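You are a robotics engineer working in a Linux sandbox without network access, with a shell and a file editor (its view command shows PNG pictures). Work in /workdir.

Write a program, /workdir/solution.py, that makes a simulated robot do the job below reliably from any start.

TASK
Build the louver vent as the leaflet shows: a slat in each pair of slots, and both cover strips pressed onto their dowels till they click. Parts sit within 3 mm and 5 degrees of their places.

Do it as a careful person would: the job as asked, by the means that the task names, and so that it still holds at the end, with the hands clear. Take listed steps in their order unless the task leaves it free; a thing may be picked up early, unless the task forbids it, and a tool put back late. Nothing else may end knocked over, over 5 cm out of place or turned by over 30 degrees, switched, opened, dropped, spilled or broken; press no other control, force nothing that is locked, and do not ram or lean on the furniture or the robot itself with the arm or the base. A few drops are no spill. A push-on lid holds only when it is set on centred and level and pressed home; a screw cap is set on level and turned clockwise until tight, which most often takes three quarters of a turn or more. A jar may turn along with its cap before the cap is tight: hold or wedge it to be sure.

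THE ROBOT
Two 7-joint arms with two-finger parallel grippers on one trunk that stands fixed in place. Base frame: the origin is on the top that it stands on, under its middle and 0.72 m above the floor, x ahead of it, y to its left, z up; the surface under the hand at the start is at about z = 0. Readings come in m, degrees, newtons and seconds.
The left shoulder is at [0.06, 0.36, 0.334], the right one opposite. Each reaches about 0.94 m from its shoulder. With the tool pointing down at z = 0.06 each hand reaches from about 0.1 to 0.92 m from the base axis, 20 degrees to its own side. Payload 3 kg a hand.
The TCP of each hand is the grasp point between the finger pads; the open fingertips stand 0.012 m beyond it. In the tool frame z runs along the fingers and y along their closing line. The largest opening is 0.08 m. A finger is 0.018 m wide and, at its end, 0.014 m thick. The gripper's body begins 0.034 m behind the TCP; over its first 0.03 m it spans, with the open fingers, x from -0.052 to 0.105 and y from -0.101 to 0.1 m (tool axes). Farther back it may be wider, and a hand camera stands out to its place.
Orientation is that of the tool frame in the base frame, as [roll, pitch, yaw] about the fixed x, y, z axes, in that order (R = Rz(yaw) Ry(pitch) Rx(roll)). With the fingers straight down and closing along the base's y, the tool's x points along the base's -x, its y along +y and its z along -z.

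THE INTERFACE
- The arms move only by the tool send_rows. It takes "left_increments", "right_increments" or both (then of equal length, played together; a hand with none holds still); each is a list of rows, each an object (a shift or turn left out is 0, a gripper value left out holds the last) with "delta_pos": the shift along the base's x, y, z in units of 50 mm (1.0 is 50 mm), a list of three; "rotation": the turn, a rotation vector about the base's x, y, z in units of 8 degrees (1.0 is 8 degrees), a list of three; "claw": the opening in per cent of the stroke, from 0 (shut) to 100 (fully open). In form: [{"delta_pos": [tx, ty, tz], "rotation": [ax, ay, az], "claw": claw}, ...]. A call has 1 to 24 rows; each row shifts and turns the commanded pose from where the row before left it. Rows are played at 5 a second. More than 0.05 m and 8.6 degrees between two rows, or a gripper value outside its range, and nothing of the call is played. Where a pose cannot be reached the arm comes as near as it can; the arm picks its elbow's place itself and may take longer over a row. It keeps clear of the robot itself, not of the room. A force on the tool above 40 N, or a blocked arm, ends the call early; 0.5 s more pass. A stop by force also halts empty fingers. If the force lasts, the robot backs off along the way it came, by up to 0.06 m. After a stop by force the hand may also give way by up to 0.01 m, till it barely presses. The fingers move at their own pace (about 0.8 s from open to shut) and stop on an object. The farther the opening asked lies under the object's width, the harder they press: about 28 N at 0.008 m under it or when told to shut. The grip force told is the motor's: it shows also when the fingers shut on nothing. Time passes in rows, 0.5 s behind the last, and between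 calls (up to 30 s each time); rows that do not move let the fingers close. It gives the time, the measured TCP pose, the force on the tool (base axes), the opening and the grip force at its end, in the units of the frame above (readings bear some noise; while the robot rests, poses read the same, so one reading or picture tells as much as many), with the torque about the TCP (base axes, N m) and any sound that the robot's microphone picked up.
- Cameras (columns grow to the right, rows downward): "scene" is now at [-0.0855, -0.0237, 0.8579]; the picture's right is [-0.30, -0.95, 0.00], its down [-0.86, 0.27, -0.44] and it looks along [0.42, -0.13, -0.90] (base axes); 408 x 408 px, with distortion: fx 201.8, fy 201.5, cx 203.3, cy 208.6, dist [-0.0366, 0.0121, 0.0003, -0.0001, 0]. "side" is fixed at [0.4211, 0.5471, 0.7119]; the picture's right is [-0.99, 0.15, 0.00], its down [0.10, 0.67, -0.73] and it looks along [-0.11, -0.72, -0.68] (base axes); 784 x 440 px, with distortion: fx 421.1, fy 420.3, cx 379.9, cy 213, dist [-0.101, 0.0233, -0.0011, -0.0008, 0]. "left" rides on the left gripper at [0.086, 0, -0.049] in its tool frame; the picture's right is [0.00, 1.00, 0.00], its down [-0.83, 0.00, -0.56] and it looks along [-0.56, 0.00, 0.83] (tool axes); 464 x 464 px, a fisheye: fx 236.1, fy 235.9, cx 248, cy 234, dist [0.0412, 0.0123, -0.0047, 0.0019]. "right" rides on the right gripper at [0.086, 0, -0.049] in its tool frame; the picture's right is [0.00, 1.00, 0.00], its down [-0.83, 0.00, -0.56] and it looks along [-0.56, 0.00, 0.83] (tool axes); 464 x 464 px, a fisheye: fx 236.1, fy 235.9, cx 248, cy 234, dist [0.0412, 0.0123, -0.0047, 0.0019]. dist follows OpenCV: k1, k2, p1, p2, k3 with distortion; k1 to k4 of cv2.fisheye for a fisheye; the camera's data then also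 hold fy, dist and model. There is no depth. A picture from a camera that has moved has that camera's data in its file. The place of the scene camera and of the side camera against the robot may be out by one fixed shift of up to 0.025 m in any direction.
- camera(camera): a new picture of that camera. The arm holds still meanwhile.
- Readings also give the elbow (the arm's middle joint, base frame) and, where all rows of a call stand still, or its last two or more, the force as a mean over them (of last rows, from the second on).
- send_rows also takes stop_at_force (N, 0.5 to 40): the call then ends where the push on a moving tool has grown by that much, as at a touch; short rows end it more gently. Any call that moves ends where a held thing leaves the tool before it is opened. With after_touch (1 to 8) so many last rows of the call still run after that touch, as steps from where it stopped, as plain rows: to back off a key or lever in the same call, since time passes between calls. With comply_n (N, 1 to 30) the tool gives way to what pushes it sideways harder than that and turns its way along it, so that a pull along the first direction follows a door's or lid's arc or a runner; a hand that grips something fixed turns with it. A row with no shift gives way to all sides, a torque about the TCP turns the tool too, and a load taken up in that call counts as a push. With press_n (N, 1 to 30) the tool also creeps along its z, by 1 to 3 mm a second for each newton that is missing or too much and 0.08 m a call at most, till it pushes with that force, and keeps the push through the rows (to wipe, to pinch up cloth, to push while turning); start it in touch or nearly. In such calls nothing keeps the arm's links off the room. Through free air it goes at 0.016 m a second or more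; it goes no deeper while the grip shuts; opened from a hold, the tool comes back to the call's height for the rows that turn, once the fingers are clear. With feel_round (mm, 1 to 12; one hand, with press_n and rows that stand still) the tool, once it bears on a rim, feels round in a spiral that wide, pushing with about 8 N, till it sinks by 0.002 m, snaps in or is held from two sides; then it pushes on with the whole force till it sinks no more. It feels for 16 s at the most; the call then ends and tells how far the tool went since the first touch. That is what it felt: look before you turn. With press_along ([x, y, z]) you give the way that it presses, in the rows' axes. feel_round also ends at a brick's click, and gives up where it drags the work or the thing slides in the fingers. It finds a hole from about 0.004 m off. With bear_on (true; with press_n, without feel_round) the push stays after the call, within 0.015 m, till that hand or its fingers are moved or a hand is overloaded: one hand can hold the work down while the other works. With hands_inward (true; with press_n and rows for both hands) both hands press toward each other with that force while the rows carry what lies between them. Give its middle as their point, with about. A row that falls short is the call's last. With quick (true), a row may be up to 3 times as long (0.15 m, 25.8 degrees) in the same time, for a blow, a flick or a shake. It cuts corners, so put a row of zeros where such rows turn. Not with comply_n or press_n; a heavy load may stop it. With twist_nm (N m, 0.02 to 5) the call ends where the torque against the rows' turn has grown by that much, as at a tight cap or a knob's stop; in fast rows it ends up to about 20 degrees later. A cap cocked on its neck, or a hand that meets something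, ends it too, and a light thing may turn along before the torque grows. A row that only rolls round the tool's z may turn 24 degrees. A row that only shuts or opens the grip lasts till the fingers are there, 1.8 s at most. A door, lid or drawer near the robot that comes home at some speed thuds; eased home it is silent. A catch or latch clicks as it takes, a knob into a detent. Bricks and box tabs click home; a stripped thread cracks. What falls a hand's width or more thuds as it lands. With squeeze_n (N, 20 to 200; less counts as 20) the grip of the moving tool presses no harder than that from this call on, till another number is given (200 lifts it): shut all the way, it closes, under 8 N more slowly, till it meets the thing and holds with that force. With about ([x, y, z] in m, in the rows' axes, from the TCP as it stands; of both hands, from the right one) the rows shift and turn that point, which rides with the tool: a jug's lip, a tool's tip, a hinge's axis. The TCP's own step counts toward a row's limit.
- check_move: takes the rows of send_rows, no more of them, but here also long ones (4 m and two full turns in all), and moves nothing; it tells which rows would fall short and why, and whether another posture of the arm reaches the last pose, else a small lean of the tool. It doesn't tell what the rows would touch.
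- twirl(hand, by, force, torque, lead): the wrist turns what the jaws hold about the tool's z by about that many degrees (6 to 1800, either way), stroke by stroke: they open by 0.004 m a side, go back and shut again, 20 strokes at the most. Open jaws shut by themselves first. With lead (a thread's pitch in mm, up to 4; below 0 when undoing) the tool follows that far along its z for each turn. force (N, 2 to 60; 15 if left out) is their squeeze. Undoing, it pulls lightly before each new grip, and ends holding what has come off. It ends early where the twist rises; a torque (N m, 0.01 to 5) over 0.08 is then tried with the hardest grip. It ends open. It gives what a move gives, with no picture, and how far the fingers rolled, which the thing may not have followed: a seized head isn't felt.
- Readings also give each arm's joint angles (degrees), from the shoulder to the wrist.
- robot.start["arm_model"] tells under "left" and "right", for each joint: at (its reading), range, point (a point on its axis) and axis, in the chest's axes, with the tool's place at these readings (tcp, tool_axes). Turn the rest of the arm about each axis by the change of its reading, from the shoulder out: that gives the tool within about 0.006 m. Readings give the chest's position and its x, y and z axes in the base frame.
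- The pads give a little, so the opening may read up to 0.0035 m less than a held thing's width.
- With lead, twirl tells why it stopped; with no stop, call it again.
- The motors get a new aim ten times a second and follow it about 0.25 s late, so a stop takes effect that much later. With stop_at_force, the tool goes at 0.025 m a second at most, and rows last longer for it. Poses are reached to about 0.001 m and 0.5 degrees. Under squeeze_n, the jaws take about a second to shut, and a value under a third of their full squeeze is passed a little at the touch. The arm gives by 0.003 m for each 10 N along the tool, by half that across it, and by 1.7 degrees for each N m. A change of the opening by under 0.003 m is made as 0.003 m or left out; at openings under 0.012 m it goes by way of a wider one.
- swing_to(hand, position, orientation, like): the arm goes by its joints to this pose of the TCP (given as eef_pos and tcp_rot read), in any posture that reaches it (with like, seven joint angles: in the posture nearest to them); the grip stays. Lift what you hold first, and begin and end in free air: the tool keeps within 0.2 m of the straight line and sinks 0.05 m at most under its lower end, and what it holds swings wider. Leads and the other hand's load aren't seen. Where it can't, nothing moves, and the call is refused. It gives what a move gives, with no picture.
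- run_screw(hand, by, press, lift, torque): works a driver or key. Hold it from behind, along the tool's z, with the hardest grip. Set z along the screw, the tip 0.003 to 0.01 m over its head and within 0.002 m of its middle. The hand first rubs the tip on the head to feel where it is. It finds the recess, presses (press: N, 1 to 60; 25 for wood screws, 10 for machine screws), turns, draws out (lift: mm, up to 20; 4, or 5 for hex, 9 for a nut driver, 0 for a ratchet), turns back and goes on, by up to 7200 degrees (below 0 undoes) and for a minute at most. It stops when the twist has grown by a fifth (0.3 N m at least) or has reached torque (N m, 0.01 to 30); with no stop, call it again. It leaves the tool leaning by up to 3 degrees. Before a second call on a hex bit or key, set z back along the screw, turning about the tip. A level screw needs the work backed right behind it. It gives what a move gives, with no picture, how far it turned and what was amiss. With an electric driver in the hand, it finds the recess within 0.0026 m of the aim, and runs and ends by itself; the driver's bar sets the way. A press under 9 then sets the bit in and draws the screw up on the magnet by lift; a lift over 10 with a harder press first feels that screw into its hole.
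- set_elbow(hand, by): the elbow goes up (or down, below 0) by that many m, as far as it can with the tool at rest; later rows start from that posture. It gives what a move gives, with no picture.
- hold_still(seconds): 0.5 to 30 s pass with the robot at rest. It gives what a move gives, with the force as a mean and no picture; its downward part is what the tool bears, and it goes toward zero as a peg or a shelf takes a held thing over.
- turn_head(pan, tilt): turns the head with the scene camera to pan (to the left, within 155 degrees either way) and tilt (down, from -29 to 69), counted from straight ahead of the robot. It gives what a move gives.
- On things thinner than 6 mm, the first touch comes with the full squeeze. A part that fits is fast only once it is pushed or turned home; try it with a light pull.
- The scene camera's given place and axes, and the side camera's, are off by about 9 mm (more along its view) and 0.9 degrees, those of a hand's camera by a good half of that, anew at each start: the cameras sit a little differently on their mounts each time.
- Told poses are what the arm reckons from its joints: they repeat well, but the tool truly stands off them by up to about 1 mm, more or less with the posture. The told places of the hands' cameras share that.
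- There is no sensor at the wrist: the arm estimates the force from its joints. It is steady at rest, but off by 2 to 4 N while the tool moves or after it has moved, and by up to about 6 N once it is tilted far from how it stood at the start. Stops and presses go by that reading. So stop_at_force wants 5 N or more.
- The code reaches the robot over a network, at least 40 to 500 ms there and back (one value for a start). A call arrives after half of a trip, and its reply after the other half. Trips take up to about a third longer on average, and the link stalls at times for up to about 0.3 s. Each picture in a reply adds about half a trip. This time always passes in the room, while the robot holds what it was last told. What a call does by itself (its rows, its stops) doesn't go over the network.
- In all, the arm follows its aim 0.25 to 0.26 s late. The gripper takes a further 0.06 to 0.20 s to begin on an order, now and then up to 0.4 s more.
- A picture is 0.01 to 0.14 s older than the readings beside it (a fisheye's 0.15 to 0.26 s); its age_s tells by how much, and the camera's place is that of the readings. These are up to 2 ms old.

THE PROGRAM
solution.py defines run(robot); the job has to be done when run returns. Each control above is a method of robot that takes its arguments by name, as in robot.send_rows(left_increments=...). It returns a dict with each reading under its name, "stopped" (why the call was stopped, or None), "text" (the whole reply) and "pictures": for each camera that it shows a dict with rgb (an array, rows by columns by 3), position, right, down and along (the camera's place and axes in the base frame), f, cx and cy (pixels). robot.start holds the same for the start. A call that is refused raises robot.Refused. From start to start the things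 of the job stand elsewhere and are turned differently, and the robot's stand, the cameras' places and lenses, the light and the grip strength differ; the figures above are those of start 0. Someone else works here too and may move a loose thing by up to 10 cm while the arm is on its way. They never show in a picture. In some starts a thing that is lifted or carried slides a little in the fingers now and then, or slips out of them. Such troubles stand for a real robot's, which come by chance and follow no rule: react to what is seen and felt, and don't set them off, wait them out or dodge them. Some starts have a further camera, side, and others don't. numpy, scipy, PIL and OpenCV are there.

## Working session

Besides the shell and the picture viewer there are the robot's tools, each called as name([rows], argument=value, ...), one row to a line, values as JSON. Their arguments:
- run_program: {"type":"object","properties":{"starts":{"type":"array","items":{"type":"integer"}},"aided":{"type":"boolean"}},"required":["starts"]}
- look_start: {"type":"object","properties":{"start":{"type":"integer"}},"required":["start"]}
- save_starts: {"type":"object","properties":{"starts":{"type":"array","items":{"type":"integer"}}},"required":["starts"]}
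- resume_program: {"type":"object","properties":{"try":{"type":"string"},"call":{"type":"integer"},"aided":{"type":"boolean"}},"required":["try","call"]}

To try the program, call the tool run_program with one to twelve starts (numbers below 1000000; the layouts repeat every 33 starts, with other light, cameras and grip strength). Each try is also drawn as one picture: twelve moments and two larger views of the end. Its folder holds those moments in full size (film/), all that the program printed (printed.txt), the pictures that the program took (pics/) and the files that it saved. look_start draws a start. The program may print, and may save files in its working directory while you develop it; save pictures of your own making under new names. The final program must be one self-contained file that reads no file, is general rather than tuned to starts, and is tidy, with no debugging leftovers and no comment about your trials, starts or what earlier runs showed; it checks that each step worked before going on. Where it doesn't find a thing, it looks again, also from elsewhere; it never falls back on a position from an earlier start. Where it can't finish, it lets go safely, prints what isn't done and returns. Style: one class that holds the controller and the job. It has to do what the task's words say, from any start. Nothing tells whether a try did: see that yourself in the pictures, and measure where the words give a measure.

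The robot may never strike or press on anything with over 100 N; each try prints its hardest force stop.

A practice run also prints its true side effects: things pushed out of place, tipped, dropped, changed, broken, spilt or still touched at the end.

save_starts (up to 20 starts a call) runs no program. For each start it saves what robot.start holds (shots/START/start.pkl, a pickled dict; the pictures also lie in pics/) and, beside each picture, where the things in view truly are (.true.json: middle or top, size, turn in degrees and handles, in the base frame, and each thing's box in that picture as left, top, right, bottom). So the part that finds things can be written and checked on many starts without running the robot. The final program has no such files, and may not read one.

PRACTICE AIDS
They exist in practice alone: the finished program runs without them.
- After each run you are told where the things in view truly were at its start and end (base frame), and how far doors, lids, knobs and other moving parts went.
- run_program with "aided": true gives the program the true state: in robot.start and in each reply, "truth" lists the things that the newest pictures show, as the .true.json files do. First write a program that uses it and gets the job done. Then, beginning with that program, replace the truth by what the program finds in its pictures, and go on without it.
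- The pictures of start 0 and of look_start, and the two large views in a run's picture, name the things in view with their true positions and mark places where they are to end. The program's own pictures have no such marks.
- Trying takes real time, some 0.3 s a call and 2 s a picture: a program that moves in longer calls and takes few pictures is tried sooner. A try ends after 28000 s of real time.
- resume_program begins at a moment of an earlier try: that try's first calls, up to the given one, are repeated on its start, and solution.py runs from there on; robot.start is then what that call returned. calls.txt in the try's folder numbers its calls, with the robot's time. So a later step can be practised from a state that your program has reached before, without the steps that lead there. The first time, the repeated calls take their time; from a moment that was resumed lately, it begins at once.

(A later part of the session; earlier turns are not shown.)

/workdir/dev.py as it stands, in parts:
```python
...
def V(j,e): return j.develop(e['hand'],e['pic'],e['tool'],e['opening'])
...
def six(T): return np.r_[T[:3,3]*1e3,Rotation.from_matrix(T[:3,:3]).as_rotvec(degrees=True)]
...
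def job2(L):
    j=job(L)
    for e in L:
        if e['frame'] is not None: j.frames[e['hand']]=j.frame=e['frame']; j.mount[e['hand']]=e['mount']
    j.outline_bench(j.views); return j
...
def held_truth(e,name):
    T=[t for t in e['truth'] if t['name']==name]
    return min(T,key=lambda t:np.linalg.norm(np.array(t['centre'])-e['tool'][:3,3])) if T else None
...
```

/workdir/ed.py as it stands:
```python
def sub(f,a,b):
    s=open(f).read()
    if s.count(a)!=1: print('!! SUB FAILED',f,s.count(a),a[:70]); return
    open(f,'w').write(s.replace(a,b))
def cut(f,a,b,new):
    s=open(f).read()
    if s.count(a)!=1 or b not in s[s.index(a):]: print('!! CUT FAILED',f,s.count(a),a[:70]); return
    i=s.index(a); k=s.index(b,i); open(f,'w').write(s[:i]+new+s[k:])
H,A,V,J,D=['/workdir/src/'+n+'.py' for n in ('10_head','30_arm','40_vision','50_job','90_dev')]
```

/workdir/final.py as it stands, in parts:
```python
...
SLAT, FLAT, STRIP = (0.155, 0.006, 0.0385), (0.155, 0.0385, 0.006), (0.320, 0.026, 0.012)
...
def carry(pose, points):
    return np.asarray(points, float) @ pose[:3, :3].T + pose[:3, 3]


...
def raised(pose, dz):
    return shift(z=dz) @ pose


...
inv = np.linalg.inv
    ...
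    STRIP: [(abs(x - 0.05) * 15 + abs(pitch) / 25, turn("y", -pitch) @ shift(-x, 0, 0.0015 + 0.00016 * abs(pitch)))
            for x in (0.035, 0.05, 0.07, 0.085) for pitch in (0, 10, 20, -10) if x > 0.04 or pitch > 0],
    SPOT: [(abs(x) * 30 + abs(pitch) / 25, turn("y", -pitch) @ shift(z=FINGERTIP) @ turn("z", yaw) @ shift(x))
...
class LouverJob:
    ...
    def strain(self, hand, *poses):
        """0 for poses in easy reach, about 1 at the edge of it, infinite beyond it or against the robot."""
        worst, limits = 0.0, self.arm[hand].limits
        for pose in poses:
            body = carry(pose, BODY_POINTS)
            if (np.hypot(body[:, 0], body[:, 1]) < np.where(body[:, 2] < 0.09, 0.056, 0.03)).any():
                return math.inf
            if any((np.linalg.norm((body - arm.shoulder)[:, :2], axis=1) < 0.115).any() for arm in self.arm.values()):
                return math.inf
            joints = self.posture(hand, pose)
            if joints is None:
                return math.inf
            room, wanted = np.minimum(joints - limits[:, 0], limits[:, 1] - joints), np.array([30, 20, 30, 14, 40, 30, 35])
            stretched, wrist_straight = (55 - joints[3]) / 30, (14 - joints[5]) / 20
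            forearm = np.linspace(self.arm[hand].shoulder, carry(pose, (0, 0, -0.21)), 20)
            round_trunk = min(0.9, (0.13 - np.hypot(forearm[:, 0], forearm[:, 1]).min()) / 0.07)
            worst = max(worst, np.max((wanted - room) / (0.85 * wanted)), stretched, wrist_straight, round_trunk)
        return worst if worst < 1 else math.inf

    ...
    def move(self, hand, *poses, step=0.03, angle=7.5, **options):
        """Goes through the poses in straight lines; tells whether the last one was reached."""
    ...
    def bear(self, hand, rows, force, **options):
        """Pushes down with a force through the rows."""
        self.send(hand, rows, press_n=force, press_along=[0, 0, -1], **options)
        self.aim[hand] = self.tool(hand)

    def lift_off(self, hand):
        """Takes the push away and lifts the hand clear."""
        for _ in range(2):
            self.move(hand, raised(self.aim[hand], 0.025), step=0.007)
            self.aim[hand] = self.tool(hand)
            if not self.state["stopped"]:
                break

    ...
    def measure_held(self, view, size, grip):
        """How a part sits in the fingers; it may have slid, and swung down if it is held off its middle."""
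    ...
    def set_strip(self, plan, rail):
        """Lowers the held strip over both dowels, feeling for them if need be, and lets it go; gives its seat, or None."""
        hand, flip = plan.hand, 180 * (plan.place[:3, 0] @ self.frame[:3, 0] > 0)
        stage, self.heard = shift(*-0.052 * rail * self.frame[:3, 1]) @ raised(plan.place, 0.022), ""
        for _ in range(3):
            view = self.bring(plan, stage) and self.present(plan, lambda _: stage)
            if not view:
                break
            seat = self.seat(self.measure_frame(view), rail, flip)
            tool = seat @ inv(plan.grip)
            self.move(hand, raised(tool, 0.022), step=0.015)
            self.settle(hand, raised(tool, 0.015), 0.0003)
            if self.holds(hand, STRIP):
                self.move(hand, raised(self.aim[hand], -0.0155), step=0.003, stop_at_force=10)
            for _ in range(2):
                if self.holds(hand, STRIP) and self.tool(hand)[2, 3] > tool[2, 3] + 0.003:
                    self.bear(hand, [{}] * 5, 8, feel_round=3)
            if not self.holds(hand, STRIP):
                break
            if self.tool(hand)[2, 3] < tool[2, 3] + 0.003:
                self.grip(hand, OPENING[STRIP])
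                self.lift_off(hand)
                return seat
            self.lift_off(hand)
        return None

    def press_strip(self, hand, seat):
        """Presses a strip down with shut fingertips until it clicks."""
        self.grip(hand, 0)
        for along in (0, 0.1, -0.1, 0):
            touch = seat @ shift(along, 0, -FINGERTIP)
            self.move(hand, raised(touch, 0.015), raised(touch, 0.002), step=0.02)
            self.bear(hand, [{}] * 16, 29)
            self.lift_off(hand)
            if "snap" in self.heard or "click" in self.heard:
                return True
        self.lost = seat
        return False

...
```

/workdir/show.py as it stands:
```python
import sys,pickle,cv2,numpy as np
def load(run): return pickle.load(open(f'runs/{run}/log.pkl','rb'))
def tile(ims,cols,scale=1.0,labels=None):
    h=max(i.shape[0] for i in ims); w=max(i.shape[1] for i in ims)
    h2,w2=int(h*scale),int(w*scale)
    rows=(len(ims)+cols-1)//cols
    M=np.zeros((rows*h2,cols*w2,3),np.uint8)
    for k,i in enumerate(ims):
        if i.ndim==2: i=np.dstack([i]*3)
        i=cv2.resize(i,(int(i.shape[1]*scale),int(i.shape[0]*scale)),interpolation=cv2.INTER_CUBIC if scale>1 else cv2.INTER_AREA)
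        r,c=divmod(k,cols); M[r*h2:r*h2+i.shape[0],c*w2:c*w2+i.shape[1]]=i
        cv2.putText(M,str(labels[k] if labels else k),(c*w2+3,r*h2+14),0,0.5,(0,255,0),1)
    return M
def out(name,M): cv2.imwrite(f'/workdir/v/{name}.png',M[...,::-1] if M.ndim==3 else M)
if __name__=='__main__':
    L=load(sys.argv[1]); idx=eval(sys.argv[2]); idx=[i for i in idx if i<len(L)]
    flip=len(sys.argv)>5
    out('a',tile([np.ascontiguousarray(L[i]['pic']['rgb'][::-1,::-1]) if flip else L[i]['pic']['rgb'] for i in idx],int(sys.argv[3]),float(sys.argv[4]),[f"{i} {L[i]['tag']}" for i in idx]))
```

```bash
cd /workdir && ls runs | grep -E "start28|start61" ; for r in $(ls runs | grep start28); do echo $r; cat runs/$r/printed.txt | tail -3 | cut -c1-300; done; grep -h "fetch_strip\|take<fetch_strip" runs/0[01]*_start28/events.txt | cut -c1-260 | tail -24; grep -h "would meet" runs/*/events.txt | sed 's/.*\(row [0-9]*: the arm would meet[^;]*\).*/\1/' | sed 's/row [0-9]*//' | sort | uniq -c
```

```text
012_start28
016_start28
023_start28
012_start28
r0 r0X r0 r0 r0 r0 r0 r0X
strip l 0 1 [ 1.  0. 12.] 13 None [0.036, 0.062]
STRIP DROPPED [0.473, 0.004, 0.049] -44.0 41
016_start28
seated 9 covers 2 [] 82s present failed; 91s insert_slat failed; 539s travel failed; 544s travel failed; 546s swing failed left [ 0.17  -0.207  0.125]; 546s travel failed
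023_start28
Not finished, a cover strip would not go on: 0 slats and 1 cover strips are not in place.
empty [] covers 1 forced 0 109s drag; 118s travel x; 149s drag; 161s travel x; 191s drag; 204s travel x; 233s drag; 247s travel x
483.5 grip<fetch_strip<build_strips l [339.9, 360.0, 500.1] [179.7, -20.1, 180.0] F=[-0.4, 3.2, 0.3] o=0.0345 q=[0, -35, 0, 125, 0, 110, 0] 
488.0 move<travel<fetch_strip l [277.8, -154.4, 72.9] [179.7, 0.0, 132.1] F=[-3.0, 3.1, -3.0] o=0.0345 q=[67, 27, 0, 125, 0, 28, 20] 
489.1 look<fetch_strip<build_strips l [277.4, -154.4, 73.4] [179.8, 0.1, 132.0] F=[-2.0, 4.4, -1.2] o=0.0345 q=[67, 27, 0, 125, 0, 28, 20] 
489.1 look#56 fetch_strip left
491.4 move<take<fetch_strip l [278.4, -156.7, 33.6] [179.8, 0.1, 132.9] F=[-1.1, 2.9, 0.7] o=0.0345 q=[67, 32, 0, 123, 0, 24, 20] 
499.1 move<take<fetch_strip l [278.5, -156.2, 12.6] [-179.9, 0.2, 132.9] F=[-1.6, 3.5, -0.6] o=0.0345 q=[67, 35, 0, 122, 0, 22, 20] 
500.4 grip<take<fetch_strip l [278.6, -156.4, 12.8] [-179.8, 0.2, 132.9] F=[-1.5, 3.3, -0.6] o=0.0252 q=[67, 35, 0, 122, 0, 22, 20] 
501.7 move<take<fetch_strip l [278.7, -156.3, 32.2] [-179.9, 0.1, 132.9] F=[-0.5, 2.6, -2.5] o=0.0252 q=[66, 33, 0, 123, 0, 24, 20] 
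531.5 grip<fetch_strip<build_strips l [464.7, -1.1, 60.4] [180.0, -0.1, 134.9] F=[-0.6, 2.7, -0.9] o=0.0339 q=[44, 27, -2, 128, 2, 25, -5] 
538.8 move<travel<fetch_strip l [170.1, -206.9, 118.5] [-179.8, 0.2, -13.8] F=[-0.6, 3.5, -0.5] o=0.0339 q=[76, 23, 3, 121, -2, 36, -114] ["left hand out of reach, approached as far as the arm can: row 2 (row 2: the arm would meet the robot's body; short by 0.
539.9 grip<fetch_strip<build_strips l [170.0, -206.8, 118.7] [-179.9, 0.2, -13.8] F=[-0.6, 3.6, -0.6] o=0.0339 q=[76, 23, 3, 121, -2, 36, -114] 
543.8 move<travel<fetch_strip l [188.0, -210.8, 101.1] [-179.9, 0.2, -13.8] F=[0.7, 2.9, -0.5] o=0.0339 q=[74, 26, 3, 120, -2, 34, -115] ["left hand out of reach, approached as far as the arm can: row 3 (row 3: the arm would meet the robot's body; short by 0.0
545.0 grip<fetch_strip<build_strips l [188.0, -210.8, 101.1] [-179.9, 0.2, -13.8] F=[0.7, 2.8, -0.5] o=0.0339 q=[74, 26, 3, 120, -2, 34, -115] 
547.8 grip<fetch_strip<build_strips l [187.7, -211.2, 125.5] [-179.9, 0.2, -13.8] F=[-1.4, 3.1, -0.6] o=0.0339 q=[74, 24, 4, 120, -2, 37, -115] 
550.4 move<travel<fetch_strip l [202.5, -215.0, 73.6] [-179.8, 0.2, -13.8] F=[-0.2, 2.7, -0.5] o=0.0339 q=[72, 31, 4, 117, -4, 32, -115] 
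551.5 look<fetch_strip<build_strips l [202.3, -214.7, 73.7] [-179.9, 0.2, -13.8] F=[-0.6, 2.7, -1.0] o=0.0339 q=[72, 31, 4, 117, -4, 32, -115] 
551.5 look#58 fetch_strip left
553.8 move<take<fetch_strip l [205.2, -215.0, 33.5] [-179.8, 0.2, -13.8] F=[0.3, 2.6, -1.8] o=0.0339 q=[73, 36, 2, 116, -3, 28, -116] 
561.5 move<take<fetch_strip l [204.8, -214.2, 13.5] [-179.8, 0.2, -13.8] F=[-0.3, 2.7, 0.1] o=0.0339 q=[73, 39, 3, 115, -4, 26, -116] 
563.0 grip<take<fetch_strip l [204.9, -214.2, 13.5] [-179.8, 0.2, -13.8] F=[0.2, 3.0, 1.1] o=0.0252 q=[73, 39, 3, 115, -4, 26, -116] 
564.5 move<take<fetch_strip l [204.7, -214.4, 32.7] [-179.8, 0.1, -13.8] F=[-1.4, 1.7, -2.3] o=0.0252 q=[73, 36, 3, 116, -4, 28, -116] 
     10 : the arm would meet the other arm
      8 : the arm would meet the robot's body
```

```bash
cd /workdir && grep -H "would meet" runs/*/events.txt | cut -c1-330 | sed 's/F=.*q=/q=/; s/hand out of reach, approached as far as the arm can//' | awk '!s[$1 $3]++' | head -30; python3 - <<'E'
import pickle,numpy as np
L=pickle.load(open('lay.pkl','rb')); print(type(L), len(L)); k=list(L)[0] if isinstance(L,dict) else 0; print(str(L[k])[:600])
E
```

```text
runs/016_start28/events.txt:538.8 move<travel<fetch_strip l [170.1, -206.9, 118.5] [-179.8, 0.2, -13.8] q=[76, 23, 3, 121, -2, 36, -114] ["left : row 2 (row 2: the arm would meet the robot's body; short by 0.019 m and 0.0 degrees)"]
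runs/016_start28/events.txt:543.8 move<travel<fetch_strip l [188.0, -210.8, 101.1] [-179.9, 0.2, -13.8] q=[74, 26, 3, 120, -2, 34, -115] ["left : row 3 (row 3: the arm would meet the robot's body; short by 0.026 m and 0.0 degrees)"]
runs/018_start13/events.txt:539.0 move<travel<look_round r [60.6, 14.3, 170.1] [-180.0, -19.9, 179.8] q=[71, -10, 14, 157, 36, 40, 56] ["right : row 7 (row 7: the arm would meet the robot's body; short by 0.008 m and 0.0 degrees)"]
runs/018_start13/events.txt:658.5 move<travel<fetch l [170.6, -151.2, 124.9] [-168.4, -9.9, -12.7] q=[77, 18, 4, 127, -21, 44, -94] ['left : row 1 (row 1: the arm would meet the other arm; short by 0.007 m and 0.0 degrees)']
runs/019_start30/events.txt:389.3 move<bring<give_up_part l [138.7, -133.9, 102.1] [-179.9, 0.0, -113.7] q=[138, 28, -53, 135, 41, 35, 118] ["left : row 22 (row 22: the arm would meet the robot's body; short by 0.015 m and 7.0 degrees)"]
runs/019_start30/events.txt:390.0 move<withdraw<travel l [138.8, -134.0, 108.0] [-180.0, 0.0, -113.8] q=[140, 28, -55, 135, 42, 36, 118] ["left : row 1 (row 1: the arm would meet the robot's body; short by 0.017 m and 0.0 degrees)"]
runs/021_start1/events.txt:638.2 move<sweep<<genexpr> r [345.8, 24.2, 151.7] [-153.6, -15.2, -58.6] q=[-33, -48, 106, 147, 61, 18, -101] ["right : row 8 (row 8: the arm would meet the robot's body; short by 0.004 m and 4.0 degrees)"]
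runs/021_start3/events.txt:395.0 move<sweep<<genexpr> l [343.6, 2.7, 147.4] [159.6, -16.9, 6.4] q=[-31, -55, 97, 150, 103, 39, -190] ["left : row 4 (row 4: the arm would meet the robot's body; short by 0.006 m and 3.0 degrees)"]
runs/021_start3/events.txt:594.5 move<sweep<<genexpr> l [339.3, 21.8, 150.0] [156.1, -16.7, 7.3] q=[-27, -66, 94, 155, 111, 50, -191] ["left : row 4 (row 4: the arm would meet the robot's body; short by 0.012 m and 6.0 degrees)"]
runs/023_start28/events.txt:117.8 move<travel<drag l [125.8, -192.6, 124.8] [180.0, -0.2, 75.9] q=[81, 20, 2, 126, -1, 34, -20] ['left : row 1 (row 1: the arm would meet the other arm; short by 0.004 m and 0.0 degrees)']
runs/023_start28/events.txt:161.0 move<travel<drag l [124.3, -191.3, 125.0] [-180.0, 0.0, 76.3] q=[80, 20, 3, 126, -2, 34, -19] ['left : row 1 (row 1: the arm would meet the other arm; short by 0.004 m and 0.0 degrees)']
runs/023_start28/events.txt:203.5 move<travel<drag l [124.2, -190.8, 125.3] [180.0, -0.2, 76.5] q=[80, 20, 3, 126, -2, 34, -19] ['left : row 1 (row 1: the arm would meet the other arm; short by 0.004 m and 0.0 degrees)']
runs/023_start28/events.txt:246.8 move<travel<drag l [122.8, -190.9, 125.4] [179.9, 0.1, 76.4] q=[80, 20, 3, 127, -2, 34, -19] ['left : row 1 (row 1: the arm would meet the other arm; short by 0.004 m and 0.0 degrees)']
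runs/023_start28/events.txt:280.8 move<travel<drag l [123.4, -190.9, 125.3] [-180.0, 0.1, 76.2] q=[81, 20, 3, 126, -2, 34, -19] ['left : row 1 (row 1: the arm would meet the other arm; short by 0.004 m and 0.0 degrees)']
runs/023_start28/events.txt:314.1 move<travel<drag l [122.8, -190.8, 124.5] [179.9, -0.3, 76.3] q=[81, 20, 3, 126, -2, 34, -19] ['left : row 1 (row 1: the arm would meet the other arm; short by 0.004 m and 0.0 degrees)']
runs/023_start28/events.txt:346.7 move<travel<drag l [124.4, -190.5, 125.1] [179.8, -0.1, 76.7] q=[80, 20, 3, 126, -2, 34, -18] ['left : row 1 (row 1: the arm would meet the other arm; short by 0.004 m and 0.0 degrees)']
runs/023_start28/events.txt:388.2 move<travel<drag l [123.0, -191.0, 124.9] [-180.0, -0.2, 76.7] q=[80, 20, 4, 126, -2, 34, -18] ['left : row 1 (row 1: the arm would meet the other arm; short by 0.004 m and 0.0 degrees)']
runs/023_start28/events.txt:421.0 move<travel<drag l [123.4, -191.6, 125.1] [179.9, -0.2, 76.4] q=[81, 20, 3, 126, -2, 34, -19] ['left : row 1 (row 1: the arm would meet the other arm; short by 0.004 m and 0.0 degrees)']
<class 'dict'> 33
[{'name': 'louver slat', 'centre': [0.409, 0.246, 0.031], 'size': [0.006, 0.155, 0.038], 'yaw': -88.0, 'tilt': 0, 'foot_top_z': [0.012, 0.051], 'box': [390, 10, 484, 142]}, {'name': 'louver slat', 'centre': [0.41, 0.206, 0.031], 'size': [0.006, 0.155, 0.038], 'yaw': -88.0, 'tilt': 0, 'foot_top_z': [0.012, 0.051], 'box': [373, 6, 465, 137]}, {'name': 'louver slat', 'centre': [0.412, 0.166, 0.031], 'size': [0.006, 0.155, 0.038], 'yaw': -88.0, 'tilt': 0, 'foot_top_z': [0.012, 0.051], 'box': [355, 3, 443, 132]}, {'name': 'louver slat', 'centre': [0.413, 0.126, 0.031], 'size': [0.006, 0.155, 0.038]
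```

```bash
cd /workdir && sed -n 58,70p runs/023_start9/calls.txt | cut -c1-200; cat > solution.py <<'E'
def run(robot):
    def show(t, r): print(t, r['clock'], r['left_eef_pos'], r['left_contact_force'], r['left_opening'], r.get('heard'), r['stopped'])
    show('start', robot.start)
    show('hold', robot.hold_still(seconds=0.5))
    show('hold', robot.hold_still(seconds=1.0))
    show('row', robot.send_rows(left_increments=[{}]))
    show('up', robot.send_rows(left_increments=[{'delta_pos':[0,0,0.5]},{}]))
E
```

```text
58 75.5 s send_rows
59 76.4 s send_rows
60 77.7 s send_rows
61 78.9 s send_rows
62 80.5 s send_rows
63 82.3 s swing_to
64 84.4 s send_rows
65 85.2 s send_rows
66 85.2 s camera
67 86.5 s send_rows
68 87.7 s send_rows
69 89.3 s send_rows
70 90.4 s send_rows
```

resume_program(try="023_start9", call=58)

```text
start 9: the program ran to its end; ended at 80 s after 4 calls; force stops 0; side effects: none; picture: runs/024_start9/film.png
truly, at the start (base frame, m): louver slat middle [0.335, 0.276, 0.031], turned -103.0 degrees; louver slat middle [0.327, 0.237, 0.031], turned -103.0 degrees; louver slat middle [0.318, 0.198, 0.031], turned -103.0 degrees; louver slat middle [0.309, 0.159, 0.031], turned -103.0 degrees; louver slat middle [0.344, -0.431, 0.031], turned -75.0 degrees; louver slat middle [0.354, -0.47, 0.031], turned -75.0 degrees; louver slat middle [0.364, -0.508, 0.031], turned -75.0 degrees; louver slat middle [0.374, -0.547, 0.031], turned -75.0 degrees; louver slat middle [0.384, -0.586, 0.031], turned -75.0 degrees; cover strip middle [0.113, -0.142, 0.006], turned 96.0 degrees; cover strip middle [0.265, -0.199, 0.006], turned -95.0 degrees; leaflet middle [0.714, -0.11, 0.133], turned -92.0 degrees; slat stand middle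 [0.364, -0.508, 0.012], turned 15.0 degrees; louver frame middle [0.445, -0.13, 0.023], turned -90.0 degrees
truly, at the end (base frame, m): louver slat middle [0.335, 0.276, 0.031], turned -103.0 degrees; louver slat middle [0.327, 0.237, 0.031], turned -103.0 degrees; louver slat middle [0.318, 0.198, 0.031], turned -103.0 degrees; louver slat middle [0.309, 0.159, 0.031], turned -103.0 degrees; louver slat middle [0.344, -0.431, 0.031], turned -75.0 degrees; louver slat middle [0.354, -0.47, 0.031], turned -75.0 degrees; louver slat middle [0.364, -0.508, 0.031], turned -75.0 degrees; louver slat middle [0.374, -0.547, 0.031], turned -75.0 degrees; louver slat middle [0.384, -0.586, 0.031], turned -75.0 degrees; cover strip middle [0.113, -0.142, 0.006], turned 96.0 degrees; cover strip middle [0.528, -0.13, 0.042], turned -90.0 degrees; louver frame middle [0.445, -0.13, 0.023], turned -90.0 degrees; leaflet middle [0.714, -0.11, 0.133], turned -92.0 degrees; slat stand middle [0.322, 0.217, 0.012], turned -13.0 degrees; slat stand middle [0.364, -0.508, 0.012], turned 15.0 degrees
start 75.5 [0.5279, -0.1308, 0.0601] [-8.3, 10.5, 26.9] 0.0 snap None
hold 76.5 [0.5279, -0.1308, 0.0601] [-8.3, 10.6, 26.9] 0.0 None None
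hold 78.1 [0.5279, -0.1309, 0.0601] [-8.2, 10.5, 26.8] 0.0 None None
row 78.8 [0.5279, -0.1309, 0.0601] [-8.2, 10.3, 26.9] 0.0 None None
up 79.8 [0.5278, -0.1306, 0.0706] [-2.3, 1.8, -0.9] 0.0 None None
```

```bash
cd /workdir && cat > solution.py <<'E'
def run(robot):
    def show(t, r): print(t, r['clock'], r['left_eef_pos'], r['left_contact_force'], r['left_opening'], r.get('heard'), r['stopped'])
    def rows(*dz, **o): return robot.send_rows(left_increments=[{'delta_pos':[0,0,d/50]} for d in dz], **o)
    for k in range(6):
        r=rows(*([25] if k%2==0 else [6.25]*4)); show('up%d'%k, r)
        r=rows(64-r['left_eef_pos'][2]*1e3)
        show('press', robot.send_rows(left_increments=[{}]*12, press_n=29, press_along=[0,0,-1]))
    r=rows(30)
    r=rows(64-r['left_eef_pos'][2]*1e3)
    show('stop', rows(*[-1.2]*20,15,15, stop_at_force=30, after_touch=2))
E
```

```text
(no output)
```

resume_program(try="023_start9", call=58)

```text
start 9: the program ran to its end; ended at 111 s after 21 calls; force stops 0; side effects: none; picture: runs/025_start9/film.png
truly, at the start (base frame, m): louver slat middle [0.335, 0.276, 0.031], turned -103.0 degrees; louver slat middle [0.327, 0.237, 0.031], turned -103.0 degrees; louver slat middle [0.318, 0.198, 0.031], turned -103.0 degrees; louver slat middle [0.309, 0.159, 0.031], turned -103.0 degrees; louver slat middle [0.344, -0.431, 0.031], turned -75.0 degrees; louver slat middle [0.354, -0.47, 0.031], turned -75.0 degrees; louver slat middle [0.364, -0.508, 0.031], turned -75.0 degrees; louver slat middle [0.374, -0.547, 0.031], turned -75.0 degrees; louver slat middle [0.384, -0.586, 0.031], turned -75.0 degrees; cover strip middle [0.113, -0.142, 0.006], turned 96.0 degrees; cover strip middle [0.265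, -0.199, 0.006], turned -95.0 degrees; leaflet middle [0.714, -0.11, 0.133], turned -92.0 degrees; slat stand middle [0.364, -0.508, 0.012], turned 15.0 degrees; louver frame middle [0.445, -0.13, 0.023], turned -90.0 degrees
truly, at the end (base frame, m): louver slat middle [0.335, 0.276, 0.031], turned -103.0 degrees; louver slat middle [0.327, 0.237, 0.031], turned -103.0 degrees; louver slat middle [0.318, 0.198, 0.031], turned -103.0 degrees; louver slat middle [0.309, 0.159, 0.031], turned -103.0 degrees; louver slat middle [0.344, -0.431, 0.031], turned -75.0 degrees; louver slat middle [0.354, -0.47, 0.031], turned -75.0 degrees; louver slat middle [0.364, -0.508, 0.031], turned -75.0 degrees; louver slat middle [0.374, -0.547, 0.031], turned -75.0 degrees; louver slat middle [0.384, -0.586, 0.031], turned -75.0 degrees; cover strip middle [0.113, -0.142, 0.006], turned 96.0 degrees; cover strip middle [0.529, -0.131, 0.042], turned -90.0 degrees; louver frame middle [0.446, -0.131, 0.023], turned -90.0 degrees; leaflet middle [0.714, -0.11, 0.133], turned -92.0 degrees; slat stand middle [0.322, 0.217, 0.012], turned -13.0 degrees; slat stand middle [0.364, -0.508, 0.012], turned 15.0 degrees
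up0 76.2 [0.5279, -0.1299, 0.0707] [0.4, 0.2, -1.7] 0.0 None None
press 80.0 [0.528, -0.1302, 0.0601] [-12.6, 13.3, 28.4] 0.0 None None
up1 81.3 [0.5281, -0.13, 0.0705] [-1.3, 1.1, -0.9] 0.0 None None
press 85.0 [0.5273, -0.1301, 0.0601] [-13.6, 11.9, 29.7] 0.0 None None
up2 85.8 [0.5275, -0.1296, 0.0701] [-1.4, 1.3, -0.2] 0.0 None None
press 89.6 [0.5274, -0.13, 0.0602] [-12.7, 12.7, 29.3] 0.0 None None
up3 90.9 [0.5276, -0.1298, 0.0712] [-0.8, 0.4, -2.4] 0.0 None None
press 94.7 [0.5278, -0.1303, 0.0603] [-12.5, 13.6, 28.9] 0.0 None None
up4 95.4 [0.5278, -0.1302, 0.0693] [-2.4, 0.1, -1.7] 0.0 None None
press 99.3 [0.5282, -0.1307, 0.0603] [-10.1, 11.5, 28.3] 0.0 None None
up5 100.7 [0.5277, -0.1295, 0.0706] [-1.1, -0.1, -0.8] 0.0 None None
press 104.4 [0.5278, -0.1304, 0.0603] [-11.9, 13.6, 30.3] 0.0 None None
stop 110.5 [0.5274, -0.1303, 0.0896] [-2.2, 0.1, -2.2] 0.0 None None
```

```bash
cd /workdir && cat > solution.py <<'E'
def run(robot):
    def show(t, r): print(t, r['clock'], r['left_eef_pos'], r['left_tcp_rot'], r['left_contact_force'], r['left_opening'], r.get('heard'), r['stopped'])
    def rows(*dz, **o): return robot.send_rows(left_increments=[{'delta_pos':[0,0,d/50]} for d in dz], **o)
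    for k in range(4):
        r=rows(25); show('up%d'%k, r)
        r=rows(64-r['left_eef_pos'][2]*1e3)
        show('press', robot.send_rows(left_increments=[{}]*16, press_n=30, **(dict(comply_n=4) if k!=1 else {}), **(dict(press_along=[0,0,-1]) if k>1 else {})))
    r=rows(30); show('up',r)
    r=rows(64-r['left_eef_pos'][2]*1e3)
    show('stop', rows(*[-1.2]*20, stop_at_force=30))
    r=rows(30); show('up',r)
E
```

```text
(no output)
```

resume_program(try="023_start9", call=58)

```text
start 9: the program ran to its end; ended at 100 s after 16 calls; force stops 1, the hardest at 40 N; side effects: none; picture: runs/026_start9/film.png
truly, at the start (base frame, m): louver slat middle [0.335, 0.276, 0.031], turned -103.0 degrees; louver slat middle [0.327, 0.237, 0.031], turned -103.0 degrees; louver slat middle [0.318, 0.198, 0.031], turned -103.0 degrees; louver slat middle [0.309, 0.159, 0.031], turned -103.0 degrees; louver slat middle [0.344, -0.431, 0.031], turned -75.0 degrees; louver slat middle [0.354, -0.47, 0.031], turned -75.0 degrees; louver slat middle [0.364, -0.508, 0.031], turned -75.0 degrees; louver slat middle [0.374, -0.547, 0.031], turned -75.0 degrees; louver slat middle [0.384, -0.586, 0.031], turned -75.0 degrees; cover strip middle [0.113, -0.142, 0.006], turned 96.0 degrees; cover strip middle [0.265, -0.199, 0.006], turned -95.0 degrees; leaflet middle [0.714, -0.11, 0.133], turned -92.0 degrees; slat stand middle [0.364, -0.508, 0.012], turned 15.0 degrees; louver frame middle [0.445, -0.13, 0.023], turned -90.0 degrees
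truly, at the end (base frame, m): louver slat middle [0.335, 0.276, 0.031], turned -103.0 degrees; louver slat middle [0.327, 0.237, 0.031], turned -103.0 degrees; louver slat middle [0.318, 0.198, 0.031], turned -103.0 degrees; louver slat middle [0.309, 0.159, 0.031], turned -103.0 degrees; louver slat middle [0.344, -0.431, 0.031], turned -75.0 degrees; louver slat middle [0.354, -0.47, 0.031], turned -75.0 degrees; louver slat middle [0.364, -0.508, 0.031], turned -75.0 degrees; louver slat middle [0.374, -0.547, 0.031], turned -75.0 degrees; louver slat middle [0.384, -0.586, 0.031], turned -75.0 degrees; cover strip middle [0.113, -0.142, 0.006], turned 96.0 degrees; cover strip middle [0.528, -0.13, 0.042], turned -90.0 degrees; louver frame middle [0.445, -0.13, 0.023], turned -90.0 degrees; leaflet middle [0.714, -0.11, 0.133], turned -92.0 degrees; slat stand middle [0.322, 0.217, 0.012], turned -13.0 degrees; slat stand middle [0.364, -0.508, 0.012], turned 15.0 degrees
up0 76.2 [0.5279, -0.1299, 0.0707] [-179.9, 0.1, 89.6] [0.4, 0.2, -1.7] 0.0 None None
press 80.8 [0.5277, -0.13, 0.0601] [179.6, 0.5, 89.7] [-1.6, 1.5, 29.9] 0.0 None None
up1 81.5 [0.5245, -0.1262, 0.0675] [-179.9, 0.1, 89.6] [0.3, 0.8, -2.8] 0.0 None None
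press 86.1 [0.5248, -0.126, 0.0601] [180.0, 0.1, 89.7] [-10.7, 11.4, 29.3] 0.0 None None
up2 87.0 [0.5241, -0.1257, 0.0693] [-179.9, 0.1, 89.7] [-1.4, 0.6, 0.4] 0.0 None None
press 88.8 [0.5242, -0.1257, 0.0605] [180.0, 0.1, 89.7] [-1.2, 2.1, 0.4] 0.01 None stopped in row 3 (left hand): the force on the tool passed its limit at 40 N (the readings are from after the stop); the commanded pose is now the measured one
up3 89.5 [0.5239, -0.1257, 0.0849] [180.0, 0.2, 89.7] [0.9, 0.2, -0.2] 0.0 None None
press 94.2 [0.5244, -0.1262, 0.0601] [-179.6, -0.1, 89.7] [-2.8, 2.3, 31.0] 0.0002 None None
up 95.0 [0.5208, -0.1218, 0.0708] [-178.8, -0.9, 89.7] [-0.6, 0.1, 0.1] 0.0 None None
stop 99.5 [0.5215, -0.1228, 0.0608] [-178.9, -0.6, 89.7] [-2.2, 1.9, 0.2] 0.0 None stopped in row 16 (left hand): the force on the tool changed by as much as was asked; the commanded pose now lies on the row's line, as far along as the tool got
up 100.3 [0.5205, -0.1215, 0.0893] [-178.9, -0.7, 89.7] [-1.1, 1.6, -0.9] 0.0 None None
```

```bash
cd /workdir && cat > solution.py <<'E'
def run(robot):
    def show(t, r): print(t, r['clock'], r['left_eef_pos'], r['left_contact_force'], r.get('heard'), (r['stopped'] or '')[:70])
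    def rows(*dz, **o): return robot.send_rows(left_increments=[{'delta_pos':[0,0,d/50]} for d in dz], **o)
    show('s',robot.start)
    for f in (10,14,17,20,23,26,29,32):
        r=rows(*[-1.0]*24, stop_at_force=f); show('stop %d'%f, r)
        r=rows(3)
        if r.get('heard'): show('late',r)
E
```

```text
(no output)
```

resume_program(try="023_start9", call=57)

```text
start 9: the program ran to its end; ended at 103 s after 16 calls; force stops 0; side effects: none; picture: runs/027_start9/film.png
truly, at the start (base frame, m): louver slat middle [0.335, 0.276, 0.031], turned -103.0 degrees; louver slat middle [0.327, 0.237, 0.031], turned -103.0 degrees; louver slat middle [0.318, 0.198, 0.031], turned -103.0 degrees; louver slat middle [0.309, 0.159, 0.031], turned -103.0 degrees; louver slat middle [0.344, -0.431, 0.031], turned -75.0 degrees; louver slat middle [0.354, -0.47, 0.031], turned -75.0 degrees; louver slat middle [0.364, -0.508, 0.031], turned -75.0 degrees; louver slat middle [0.374, -0.547, 0.031], turned -75.0 degrees; louver slat middle [0.384, -0.586, 0.031], turned -75.0 degrees; cover strip middle [0.113, -0.142, 0.006], turned 96.0 degrees; cover strip middle [0.265, -0.199, 0.006], turned -95.0 degrees; leaflet middle [0.714, -0.11, 0.133], turned -92.0 degrees; slat stand middle [0.364, -0.508, 0.012], turned 15.0 degrees; louver frame middle [0.445, -0.13, 0.023], turned -90.0 degrees
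truly, at the end (base frame, m): louver slat middle [0.335, 0.276, 0.031], turned -103.0 degrees; louver slat middle [0.327, 0.237, 0.031], turned -103.0 degrees; louver slat middle [0.318, 0.198, 0.031], turned -103.0 degrees; louver slat middle [0.309, 0.159, 0.031], turned -103.0 degrees; louver slat middle [0.344, -0.431, 0.031], turned -75.0 degrees; louver slat middle [0.354, -0.47, 0.031], turned -75.0 degrees; louver slat middle [0.364, -0.508, 0.031], turned -75.0 degrees; louver slat middle [0.374, -0.547, 0.031], turned -75.0 degrees; louver slat middle [0.384, -0.586, 0.031], turned -75.0 degrees; cover strip middle [0.113, -0.142, 0.006], turned 96.0 degrees; cover strip middle [0.529, -0.13, 0.043], turned -90.0 degrees; louver frame middle [0.445, -0.13, 0.023], turned -90.0 degrees; leaflet middle [0.714, -0.11, 0.133], turned -92.0 degrees; slat stand middle [0.322, 0.217, 0.012], turned -13.0 degrees; slat stand middle [0.364, -0.508, 0.012], turned 15.0 degrees
s 71.7 [0.5278, -0.1309, 0.0626] [-0.4, 0.7, 0.3] None 
stop 10 73.5 [0.5278, -0.1304, 0.0617] [-0.6, 1.6, 0.4] None stopped in row 6 (left hand): the force on the tool changed by as much
stop 14 76.9 [0.5277, -0.1305, 0.0615] [-2.2, -0.4, -0.7] None stopped in row 10 (left hand): the force on the tool changed by as muc
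stop 17 80.5 [0.5277, -0.1304, 0.0614] [-1.1, 0.6, 1.1] None stopped in row 11 (left hand): the force on the tool changed by as muc
stop 20 84.3 [0.5274, -0.1304, 0.0615] [0.3, 1.4, 0.8] None stopped in row 12 (left hand): the force on the tool changed by as muc
stop 23 88.5 [0.5275, -0.1304, 0.0614] [-1.0, 0.7, 2.9] None stopped in row 14 (left hand): the force on the tool changed by as muc
stop 26 93.1 [0.5283, -0.1306, 0.0613] [-0.9, -0.4, 2.9] None stopped in row 16 (left hand): the force on the tool changed by as muc
stop 29 97.8 [0.5276, -0.1308, 0.0614] [-1.1, 0.9, 0.1] None stopped in row 17 (left hand): the force on the tool changed by as muc
stop 32 102.6 [0.5279, -0.1305, 0.0614] [-0.3, 0.9, 0.2] None stopped in row 17 (left hand): the force on the tool changed by as muc
```

```bash
cd /workdir && cat > solution.py <<'E'
def run(robot):
    def show(t, r): print(t, r['clock'], r['left_eef_pos'], r['left_contact_force'], r.get('heard'), (r['stopped'] or '')[:70])
    def rows(*dz, **o): return robot.send_rows(left_increments=[{'delta_pos':[0,0,d/50]} for d in dz], **o)
    r=rows(*[-1.0]*24, stop_at_force=8)
    for f in (12,16,19,22,24,26,28,30):
        r=robot.send_rows(left_increments=[{}]*12, press_n=f, comply_n=4); show('press %d'%f, r)
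        if r.get('heard'): break
    rows(30)
E
```

```text
(no output)
```

resume_program(try="023_start9", call=57)

```text
start 9: the program ran to its end; ended at 89 s after 7 calls; force stops 0; side effects: none; picture: runs/028_start9/film.png
truly, at the start (base frame, m): louver slat middle [0.335, 0.276, 0.031], turned -103.0 degrees; louver slat middle [0.327, 0.237, 0.031], turned -103.0 degrees; louver slat middle [0.318, 0.198, 0.031], turned -103.0 degrees; louver slat middle [0.309, 0.159, 0.031], turned -103.0 degrees; louver slat middle [0.344, -0.431, 0.031], turned -75.0 degrees; louver slat middle [0.354, -0.47, 0.031], turned -75.0 degrees; louver slat middle [0.364, -0.508, 0.031], turned -75.0 degrees; louver slat middle [0.374, -0.547, 0.031], turned -75.0 degrees; louver slat middle [0.384, -0.586, 0.031], turned -75.0 degrees; cover strip middle [0.113, -0.142, 0.006], turned 96.0 degrees; cover strip middle [0.265, -0.199, 0.006], turned -95.0 degrees; leaflet middle [0.714, -0.11, 0.133], turned -92.0 degrees; slat stand middle [0.364, -0.508, 0.012], turned 15.0 degrees; louver frame middle [0.445, -0.13, 0.023], turned -90.0 degrees
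truly, at the end (base frame, m): louver slat middle [0.335, 0.276, 0.031], turned -103.0 degrees; louver slat middle [0.327, 0.237, 0.031], turned -103.0 degrees; louver slat middle [0.318, 0.198, 0.031], turned -103.0 degrees; louver slat middle [0.309, 0.159, 0.031], turned -103.0 degrees; louver slat middle [0.344, -0.431, 0.031], turned -75.0 degrees; louver slat middle [0.354, -0.47, 0.031], turned -75.0 degrees; louver slat middle [0.364, -0.508, 0.031], turned -75.0 degrees; louver slat middle [0.374, -0.547, 0.031], turned -75.0 degrees; louver slat middle [0.384, -0.586, 0.031], turned -75.0 degrees; cover strip middle [0.113, -0.142, 0.006], turned 96.0 degrees; cover strip middle [0.528, -0.13, 0.042], turned -90.0 degrees; louver frame middle [0.445, -0.13, 0.023], turned -90.0 degrees; leaflet middle [0.714, -0.11, 0.133], turned -92.0 degrees; slat stand middle [0.322, 0.217, 0.012], turned -13.0 degrees; slat stand middle [0.364, -0.508, 0.012], turned 15.0 degrees
press 12 76.4 [0.5278, -0.1304, 0.0615] [-2.9, 3.1, 12.4] None 
press 16 79.4 [0.5278, -0.1304, 0.0614] [-2.4, 3.9, 17.3] None 
press 19 82.3 [0.5278, -0.1304, 0.0614] [-0.8, 3.2, 18.6] None 
press 22 85.3 [0.5279, -0.1304, 0.0613] [-2.9, 2.7, 21.5] None 
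press 24 88.3 [0.5276, -0.1303, 0.0601] [-3.2, 3.7, 24.5] snap
```

```bash
cd /workdir && python3 - <<'E'
from ed import *
cut(J,"            self.move(hand, raised(touch, 0.015), raised(touch, 0.002), step=0.02)","            self.lift_off(hand)\n            if \"snap\"",
'''            self.move(hand, raised(touch, 0.015), raised(touch, 0.005), step=0.02)
            self.move(hand, raised(touch, -0.008), step=0.002, stop_at_force=8)
            for force in (16, 24, 30):
                self.bear(hand, [{}] * 9, force, comply_n=4)
''')
sub(A,"self.move(hand, raised(self.aim[hand], 0.025), step=0.007)","self.move(hand, raised(self.aim[hand], 0.03), step=0.035)")
sub(H,"for x in (0.035, 0.05, 0.07, 0.085) for pitch","for x in (0.035, 0.05, 0.07, 0.085, 0.1) for pitch")
sub(A,"< 0.115).any() for arm","< 0.106).any() for arm")
E
cat ent2.py; ls runs | tr '\n' ' '
```

```text
from dev import *
ims=[];lab=[]
for run in sys.argv[1:]:
    L=load(run); j=job2(L); o=[]
    for i,e in enumerate(L):
        if e['tag']=='entered' and e['fits']:
            h=e['hand']; R=e['tool'][:3,:3]; p=L[i-1]
            tq=(np.array(e['state'][h+'_ft_torque'])-p['state'][h+'_ft_torque'])@R; F=(np.array(e['state'][h+'_contact_force'])-p['state'][h+'_contact_force'])@R
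            o.append(f"#{i} {tq[1]:.2f}/{F[2]:.0f}")
            if (run,i) in (('022_start10',29),('022_start1',24),('022_start1',20),('018_start9',44)):
                held=e['fits'][0][1]; v=V(j,e); u,w=np.clip(j.project(v,carry(held,(0.0775,0,0))).round().astype(int),80,380)
                for x in (p,e): ims.append(draw(j,V(j,x),[],2,(u-40,w-60,u+40,w+130))); lab.append(f"{run[9:]}#{i}")
    print(run,' '.join(o))
out('a',tile(ims,8,1.0,lab))
003_start0 004_start0 005_start0 006_start0 007_start0 008_start0 009_start0 010_start0 011_start0 012_start1 012_start16 012_start2 012_start28 012_start3 012_start4 012_start5 012_start7 013_start1 014_start16 015_start0 016_start1 016_start13 016_start16 016_start28 016_start3 016_start7 017_start1 017_start3 018_start10 018_start13 018_start23 018_start9 019_start10 019_start30 019_start9 020_start1 020_start3 021_start1 021_start3 022_start1 022_start10 023_start10 023_start28 023_start30 023_start9 024_start9 025_start9 026_start9 027_start9 028_start9 
```

```bash
cd /workdir && cat > ent3.py <<'E'
from dev import *
for run in sys.argv[1:]:
    L=load(run); j=job2(L); o=[]
    for i,e in enumerate(L):
        if e['tag']=='entered' and e['fits']:
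            held=e['fits'][0][1]; grip=inv(e['tool'])@held; v=V(j,e)
            p=next(x for x in L[i::-1] if x['tag']=='present'); v0=V(j,p)
            f0=j.measure_held(v0,SLAT,grip); g0=inv(v0.tool)@f0.pose
            f=j.measure_held(v,SLAT,g0); g=inv(v.tool)@f.pose
            d=(carry(g,(0.0775,0,0))-carry(g0,(0.0775,0,0)))*1e3
            o.append(f"#{i} {f0.met:.1f}/{f.met:.1f} {d[0]:.1f},{d[2]:.1f}")
    print(run,' | '.join(o))
E
python3 ent3.py 018_start{9,10,13,23} 019_start{9,10,30} 020_start{1,3} 021_start{1,3} 022_start{1,10}
```

```text
018_start9 #12 1.0/1.0 0.2,-0.9 | #16 0.9/0.9 0.3,-0.4 | #20 0.9/0.9 0.7,0.6 | #24 1.0/1.0 -0.1,-0.2 | #28 1.0/0.9 0.1,0.7 | #32 1.0/0.9 -0.1,-0.4 | #36 1.0/0.9 -0.1,1.3 | #40 1.0/0.9 0.0,0.1 | #44 0.9/0.9 -0.1,1.1
018_start10 #12 0.9/0.7 1.5,3.2 | #16 0.9/0.8 0.0,-0.3 | #20 0.9/0.9 0.0,0.1 | #24 0.9/0.9 0.0,-0.1
018_start13 #12 0.9/1.0 0.1,-0.2 | #16 0.9/1.0 0.0,1.0 | #20 0.8/0.9 -0.1,-0.4 | #24 0.9/1.0 -0.1,1.4 | #28 1.0/1.0 0.6,-0.4 | #32 0.8/1.0 -0.1,0.6 | #36 1.0/1.0 0.2,0.1 | #40 1.0/1.0 0.4,0.1 | #45 1.0/1.0 0.0,0.4
018_start23 #12 0.9/0.9 -0.0,1.3 | #16 0.9/0.9 0.4,2.2 | #20 0.9/0.9 0.5,1.3 | #24 0.9/0.9 -0.3,-0.6 | #28 1.0/1.0 0.4,0.6 | #32 0.9/1.0 0.1,-0.3 | #36 0.8/1.0 0.1,-0.0 | #40 0.9/1.0 0.1,-0.2 | #44 0.9/1.0 -0.2,0.1
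019_start9 
019_start10 
019_start30 
020_start1 #12 0.9/0.9 0.4,0.0 | #16 0.9/0.9 0.4,-0.1
020_start3 
021_start1 #12 0.8/0.8 0.0,0.3 | #16 0.8/0.8 0.1,-0.7 | #26 0.9/1.0 0.5,-0.8 | #30 0.8/1.0 0.7,0.1
021_start3 #30 1.0/0.9 -0.0,-0.4 | #34 0.9/0.9 -0.0,-0.0 | #49 0.9/0.8 -0.0,-0.3 | #53 1.0/1.0 0.5,-0.3 | #69 0.9/0.8 -0.0,-0.0
022_start1 #12 0.8/0.8 0.2,0.1 | #16 0.8/0.8 0.4,0.0 | #20 1.0/0.9 0.7,-0.2 | #24 0.9/0.9 0.8,-3.1 | #26 0.9/0.8 0.3,-0.9
022_start10 #29 0.9/0.8 -4.7,9.4
```

```bash
cd /workdir && cat slides.py; cat > ent4.py <<'E'
from dev import *
for run in sys.argv[1:]:
    L=load(run); j=job2(L); o=[]
    for i,e in enumerate(L):
        if e['tag']=='present' and e['fits'] and abs(e['opening']-0.005)<0.003 and L[i-1]['tag']!='present':
            v=V(j,e); g0=inv(e['tool'])@e['fits'][0][1]
            f=j.measure_held(v,SLAT,g0); g=inv(v.tool)@f.pose
            d=(carry(g,(0.0775,0,0))-carry(g0,(0.0775,0,0)))*1e3
            t=held_truth(e,'louver slat') if e['truth'] else None
            s=''
            if t and np.hypot(d[0],d[2])>2.5:
                c=carry(inv(e['tool']@g0),t['centre'])*1e3-(0,0,19.25); s=f" TRUE {np.round(c,1)} zspan {np.round(np.diff(t['foot_top_z'])[0]*1e3)} fitpitch {six(inv(g0)@g)[4]:.1f}"
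            o.append(f"{d[0]:.1f},{d[2]:.1f}{s}")
    print(run,' | '.join(o))
E
python3 ent4.py 018_start{9,10,13,23} 020_start1 021_start{1,3} 022_start{1,10}
```

```text
from dev import *
import glob
for d in sorted(glob.glob('runs/0[12]*_start*')):
    run=os.path.basename(d)
    if run<'013' or not os.path.exists(d+'/log.pkl'): continue
    L=load(run); out_=[]; n=0
    for i,e in enumerate(L):
        if e['tag'] in('present','insert_slat','held') and 0.004<e['opening']<0.008 and e.get('fits') and e['truth']:
            p0,p1=e['fits'][0][1],e['fits'][min(1,len(e['fits'])-1)][2]; c=carry(p0,(0,0,SLAT[2]/2))
            T=[t for t in e['truth'] if t['name']=='louver slat']
            if not T: continue
            t=min(T,key=lambda t:np.linalg.norm(np.array(t['centre'])-c)); n+=1
            ext=abs(p0[2,2])*SLAT[2]+abs(p0[2,1])*SLAT[1]+abs(p0[2,0])*SLAT[0]
            pitch=math.degrees((t['foot_top_z'][1]-t['foot_top_z'][0]-ext)/SLAT[0]/abs(p0[2,2]))
            d0=(np.array(t['centre'])-c)@p0[:3,:3]*1e3; s=six(inv(p0)@p1)
            if abs(pitch)>1.2 or np.abs(d0).max()>2.2: out_.append(f"#{i} true d={np.round(d0,1)} |pitch|={pitch:.1f} fit=({s[0]:.1f},{s[2]:.1f},{s[4]:.1f})")
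    if n: print(run,n,'\n      '.join(out_))
018_start9 0.2,0.3 | -0.0,-1.0 | 0.1,-0.4 | 0.3,0.8 | -0.5,-0.9 | -0.1,0.4 | 0.2,0.4 | -0.1,-0.9 | 0.6,-0.2
018_start10 0.7,1.5 | 0.2,0.4 | -0.1,-0.1 | -0.6,0.3
018_start13 -0.8,0.3 | -0.3,-1.2 | -0.3,-0.6 | 0.1,0.2 | -0.1,-0.4 | 0.2,-0.4 | 0.1,-1.1 | -0.1,-1.3 | -0.3,-0.8
018_start23 0.2,-2.9 TRUE [ 0.7 -0.1  0.1] zspan 36.0 fitpitch 0.3 | 0.3,-2.5 TRUE [ 0.2  0.2 -0.4] zspan 37.0 fitpitch 0.2 | 0.1,-2.9 TRUE [ 0.  -0.4  0. ] zspan 37.0 fitpitch 0.2 | -0.2,-0.3 | -0.2,-2.2 | 0.2,0.2 | -0.4,-0.2 | 0.3,0.1 | -0.4,-0.9
020_start1 0.4,-0.2 | -0.2,0.6 | -0.6,-0.8
021_start1 -0.1,1.5 | 0.4,2.3 | 0.3,2.2 | 0.6,2.3 | -0.1,1.4
021_start3 -0.8,0.3 | 0.1,0.1
022_start1 -0.5,-1.0 | -0.2,-1.1 | -0.1,0.3 | 0.4,1.1 | 0.8,-2.7 TRUE [ 0.1  0.9 -0.2] zspan 43.0 fitpitch 0.7 | -0.7,1.3 | -0.3,0.8
022_start10 -6.6,0.0 TRUE [-6.4  0.1  0.2] zspan 36.0 fitpitch -0.3
```

```bash
cd /workdir && python3 slides.py 2>&1 | cut -c1-200 | head -70
```

```text
017_start1 3 
018_start10 4 
018_start13 9 
018_start23 9 
018_start9 9 
020_start1 3 
021_start1 5 
021_start3 5 #29 true d=[-2.7 -0.1 -0.2] |pitch|=0.6 fit=(-2.5,-0.5,-0.2)
      #48 true d=[-2.2  0.4 -1.3] |pitch|=0.1 fit=(-2.9,-0.0,-0.1)
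      #68 true d=[-2.3  0.4 -0.9] |pitch|=-0.1 fit=(-2.7,-0.0,-0.2)
022_start1 15 #25 true d=[ 0.1  0.9 -0.2] |pitch|=2.8 fit=(0.8,-1.9,0.6)
      #47 true d=[-0.2 -1.1 -6.3] |pitch|=11.3 fit=(2.0,-6.2,2.3)
      #48 true d=[-2.9  0.1 -0.3] |pitch|=9.7 fit=(-1.2,-1.1,0.7)
      #49 true d=[-2.  -0.1 -1.3] |pitch|=12.1 fit=(0.3,-3.2,1.4)
      #50 true d=[-2.6 -0.7  1.2] |pitch|=12.5 fit=(-0.7,-1.3,0.3)
      #59 true d=[-3.   0.9  0.5] |pitch|=17.6 fit=(-2.7,0.8,-0.3)
      #60 true d=[ 0.3  0.6 -0.9] |pitch|=17.4 fit=(0.2,-0.2,-0.2)
      #61 true d=[-0.3  0.9 -0.5] |pitch|=16.6 fit=(-0.1,3.8,-0.2)
022_start10 1 #28 true d=[-6.4  0.1  0.2] |pitch|=-0.4 fit=(-1.1,-1.0,-1.0)
```

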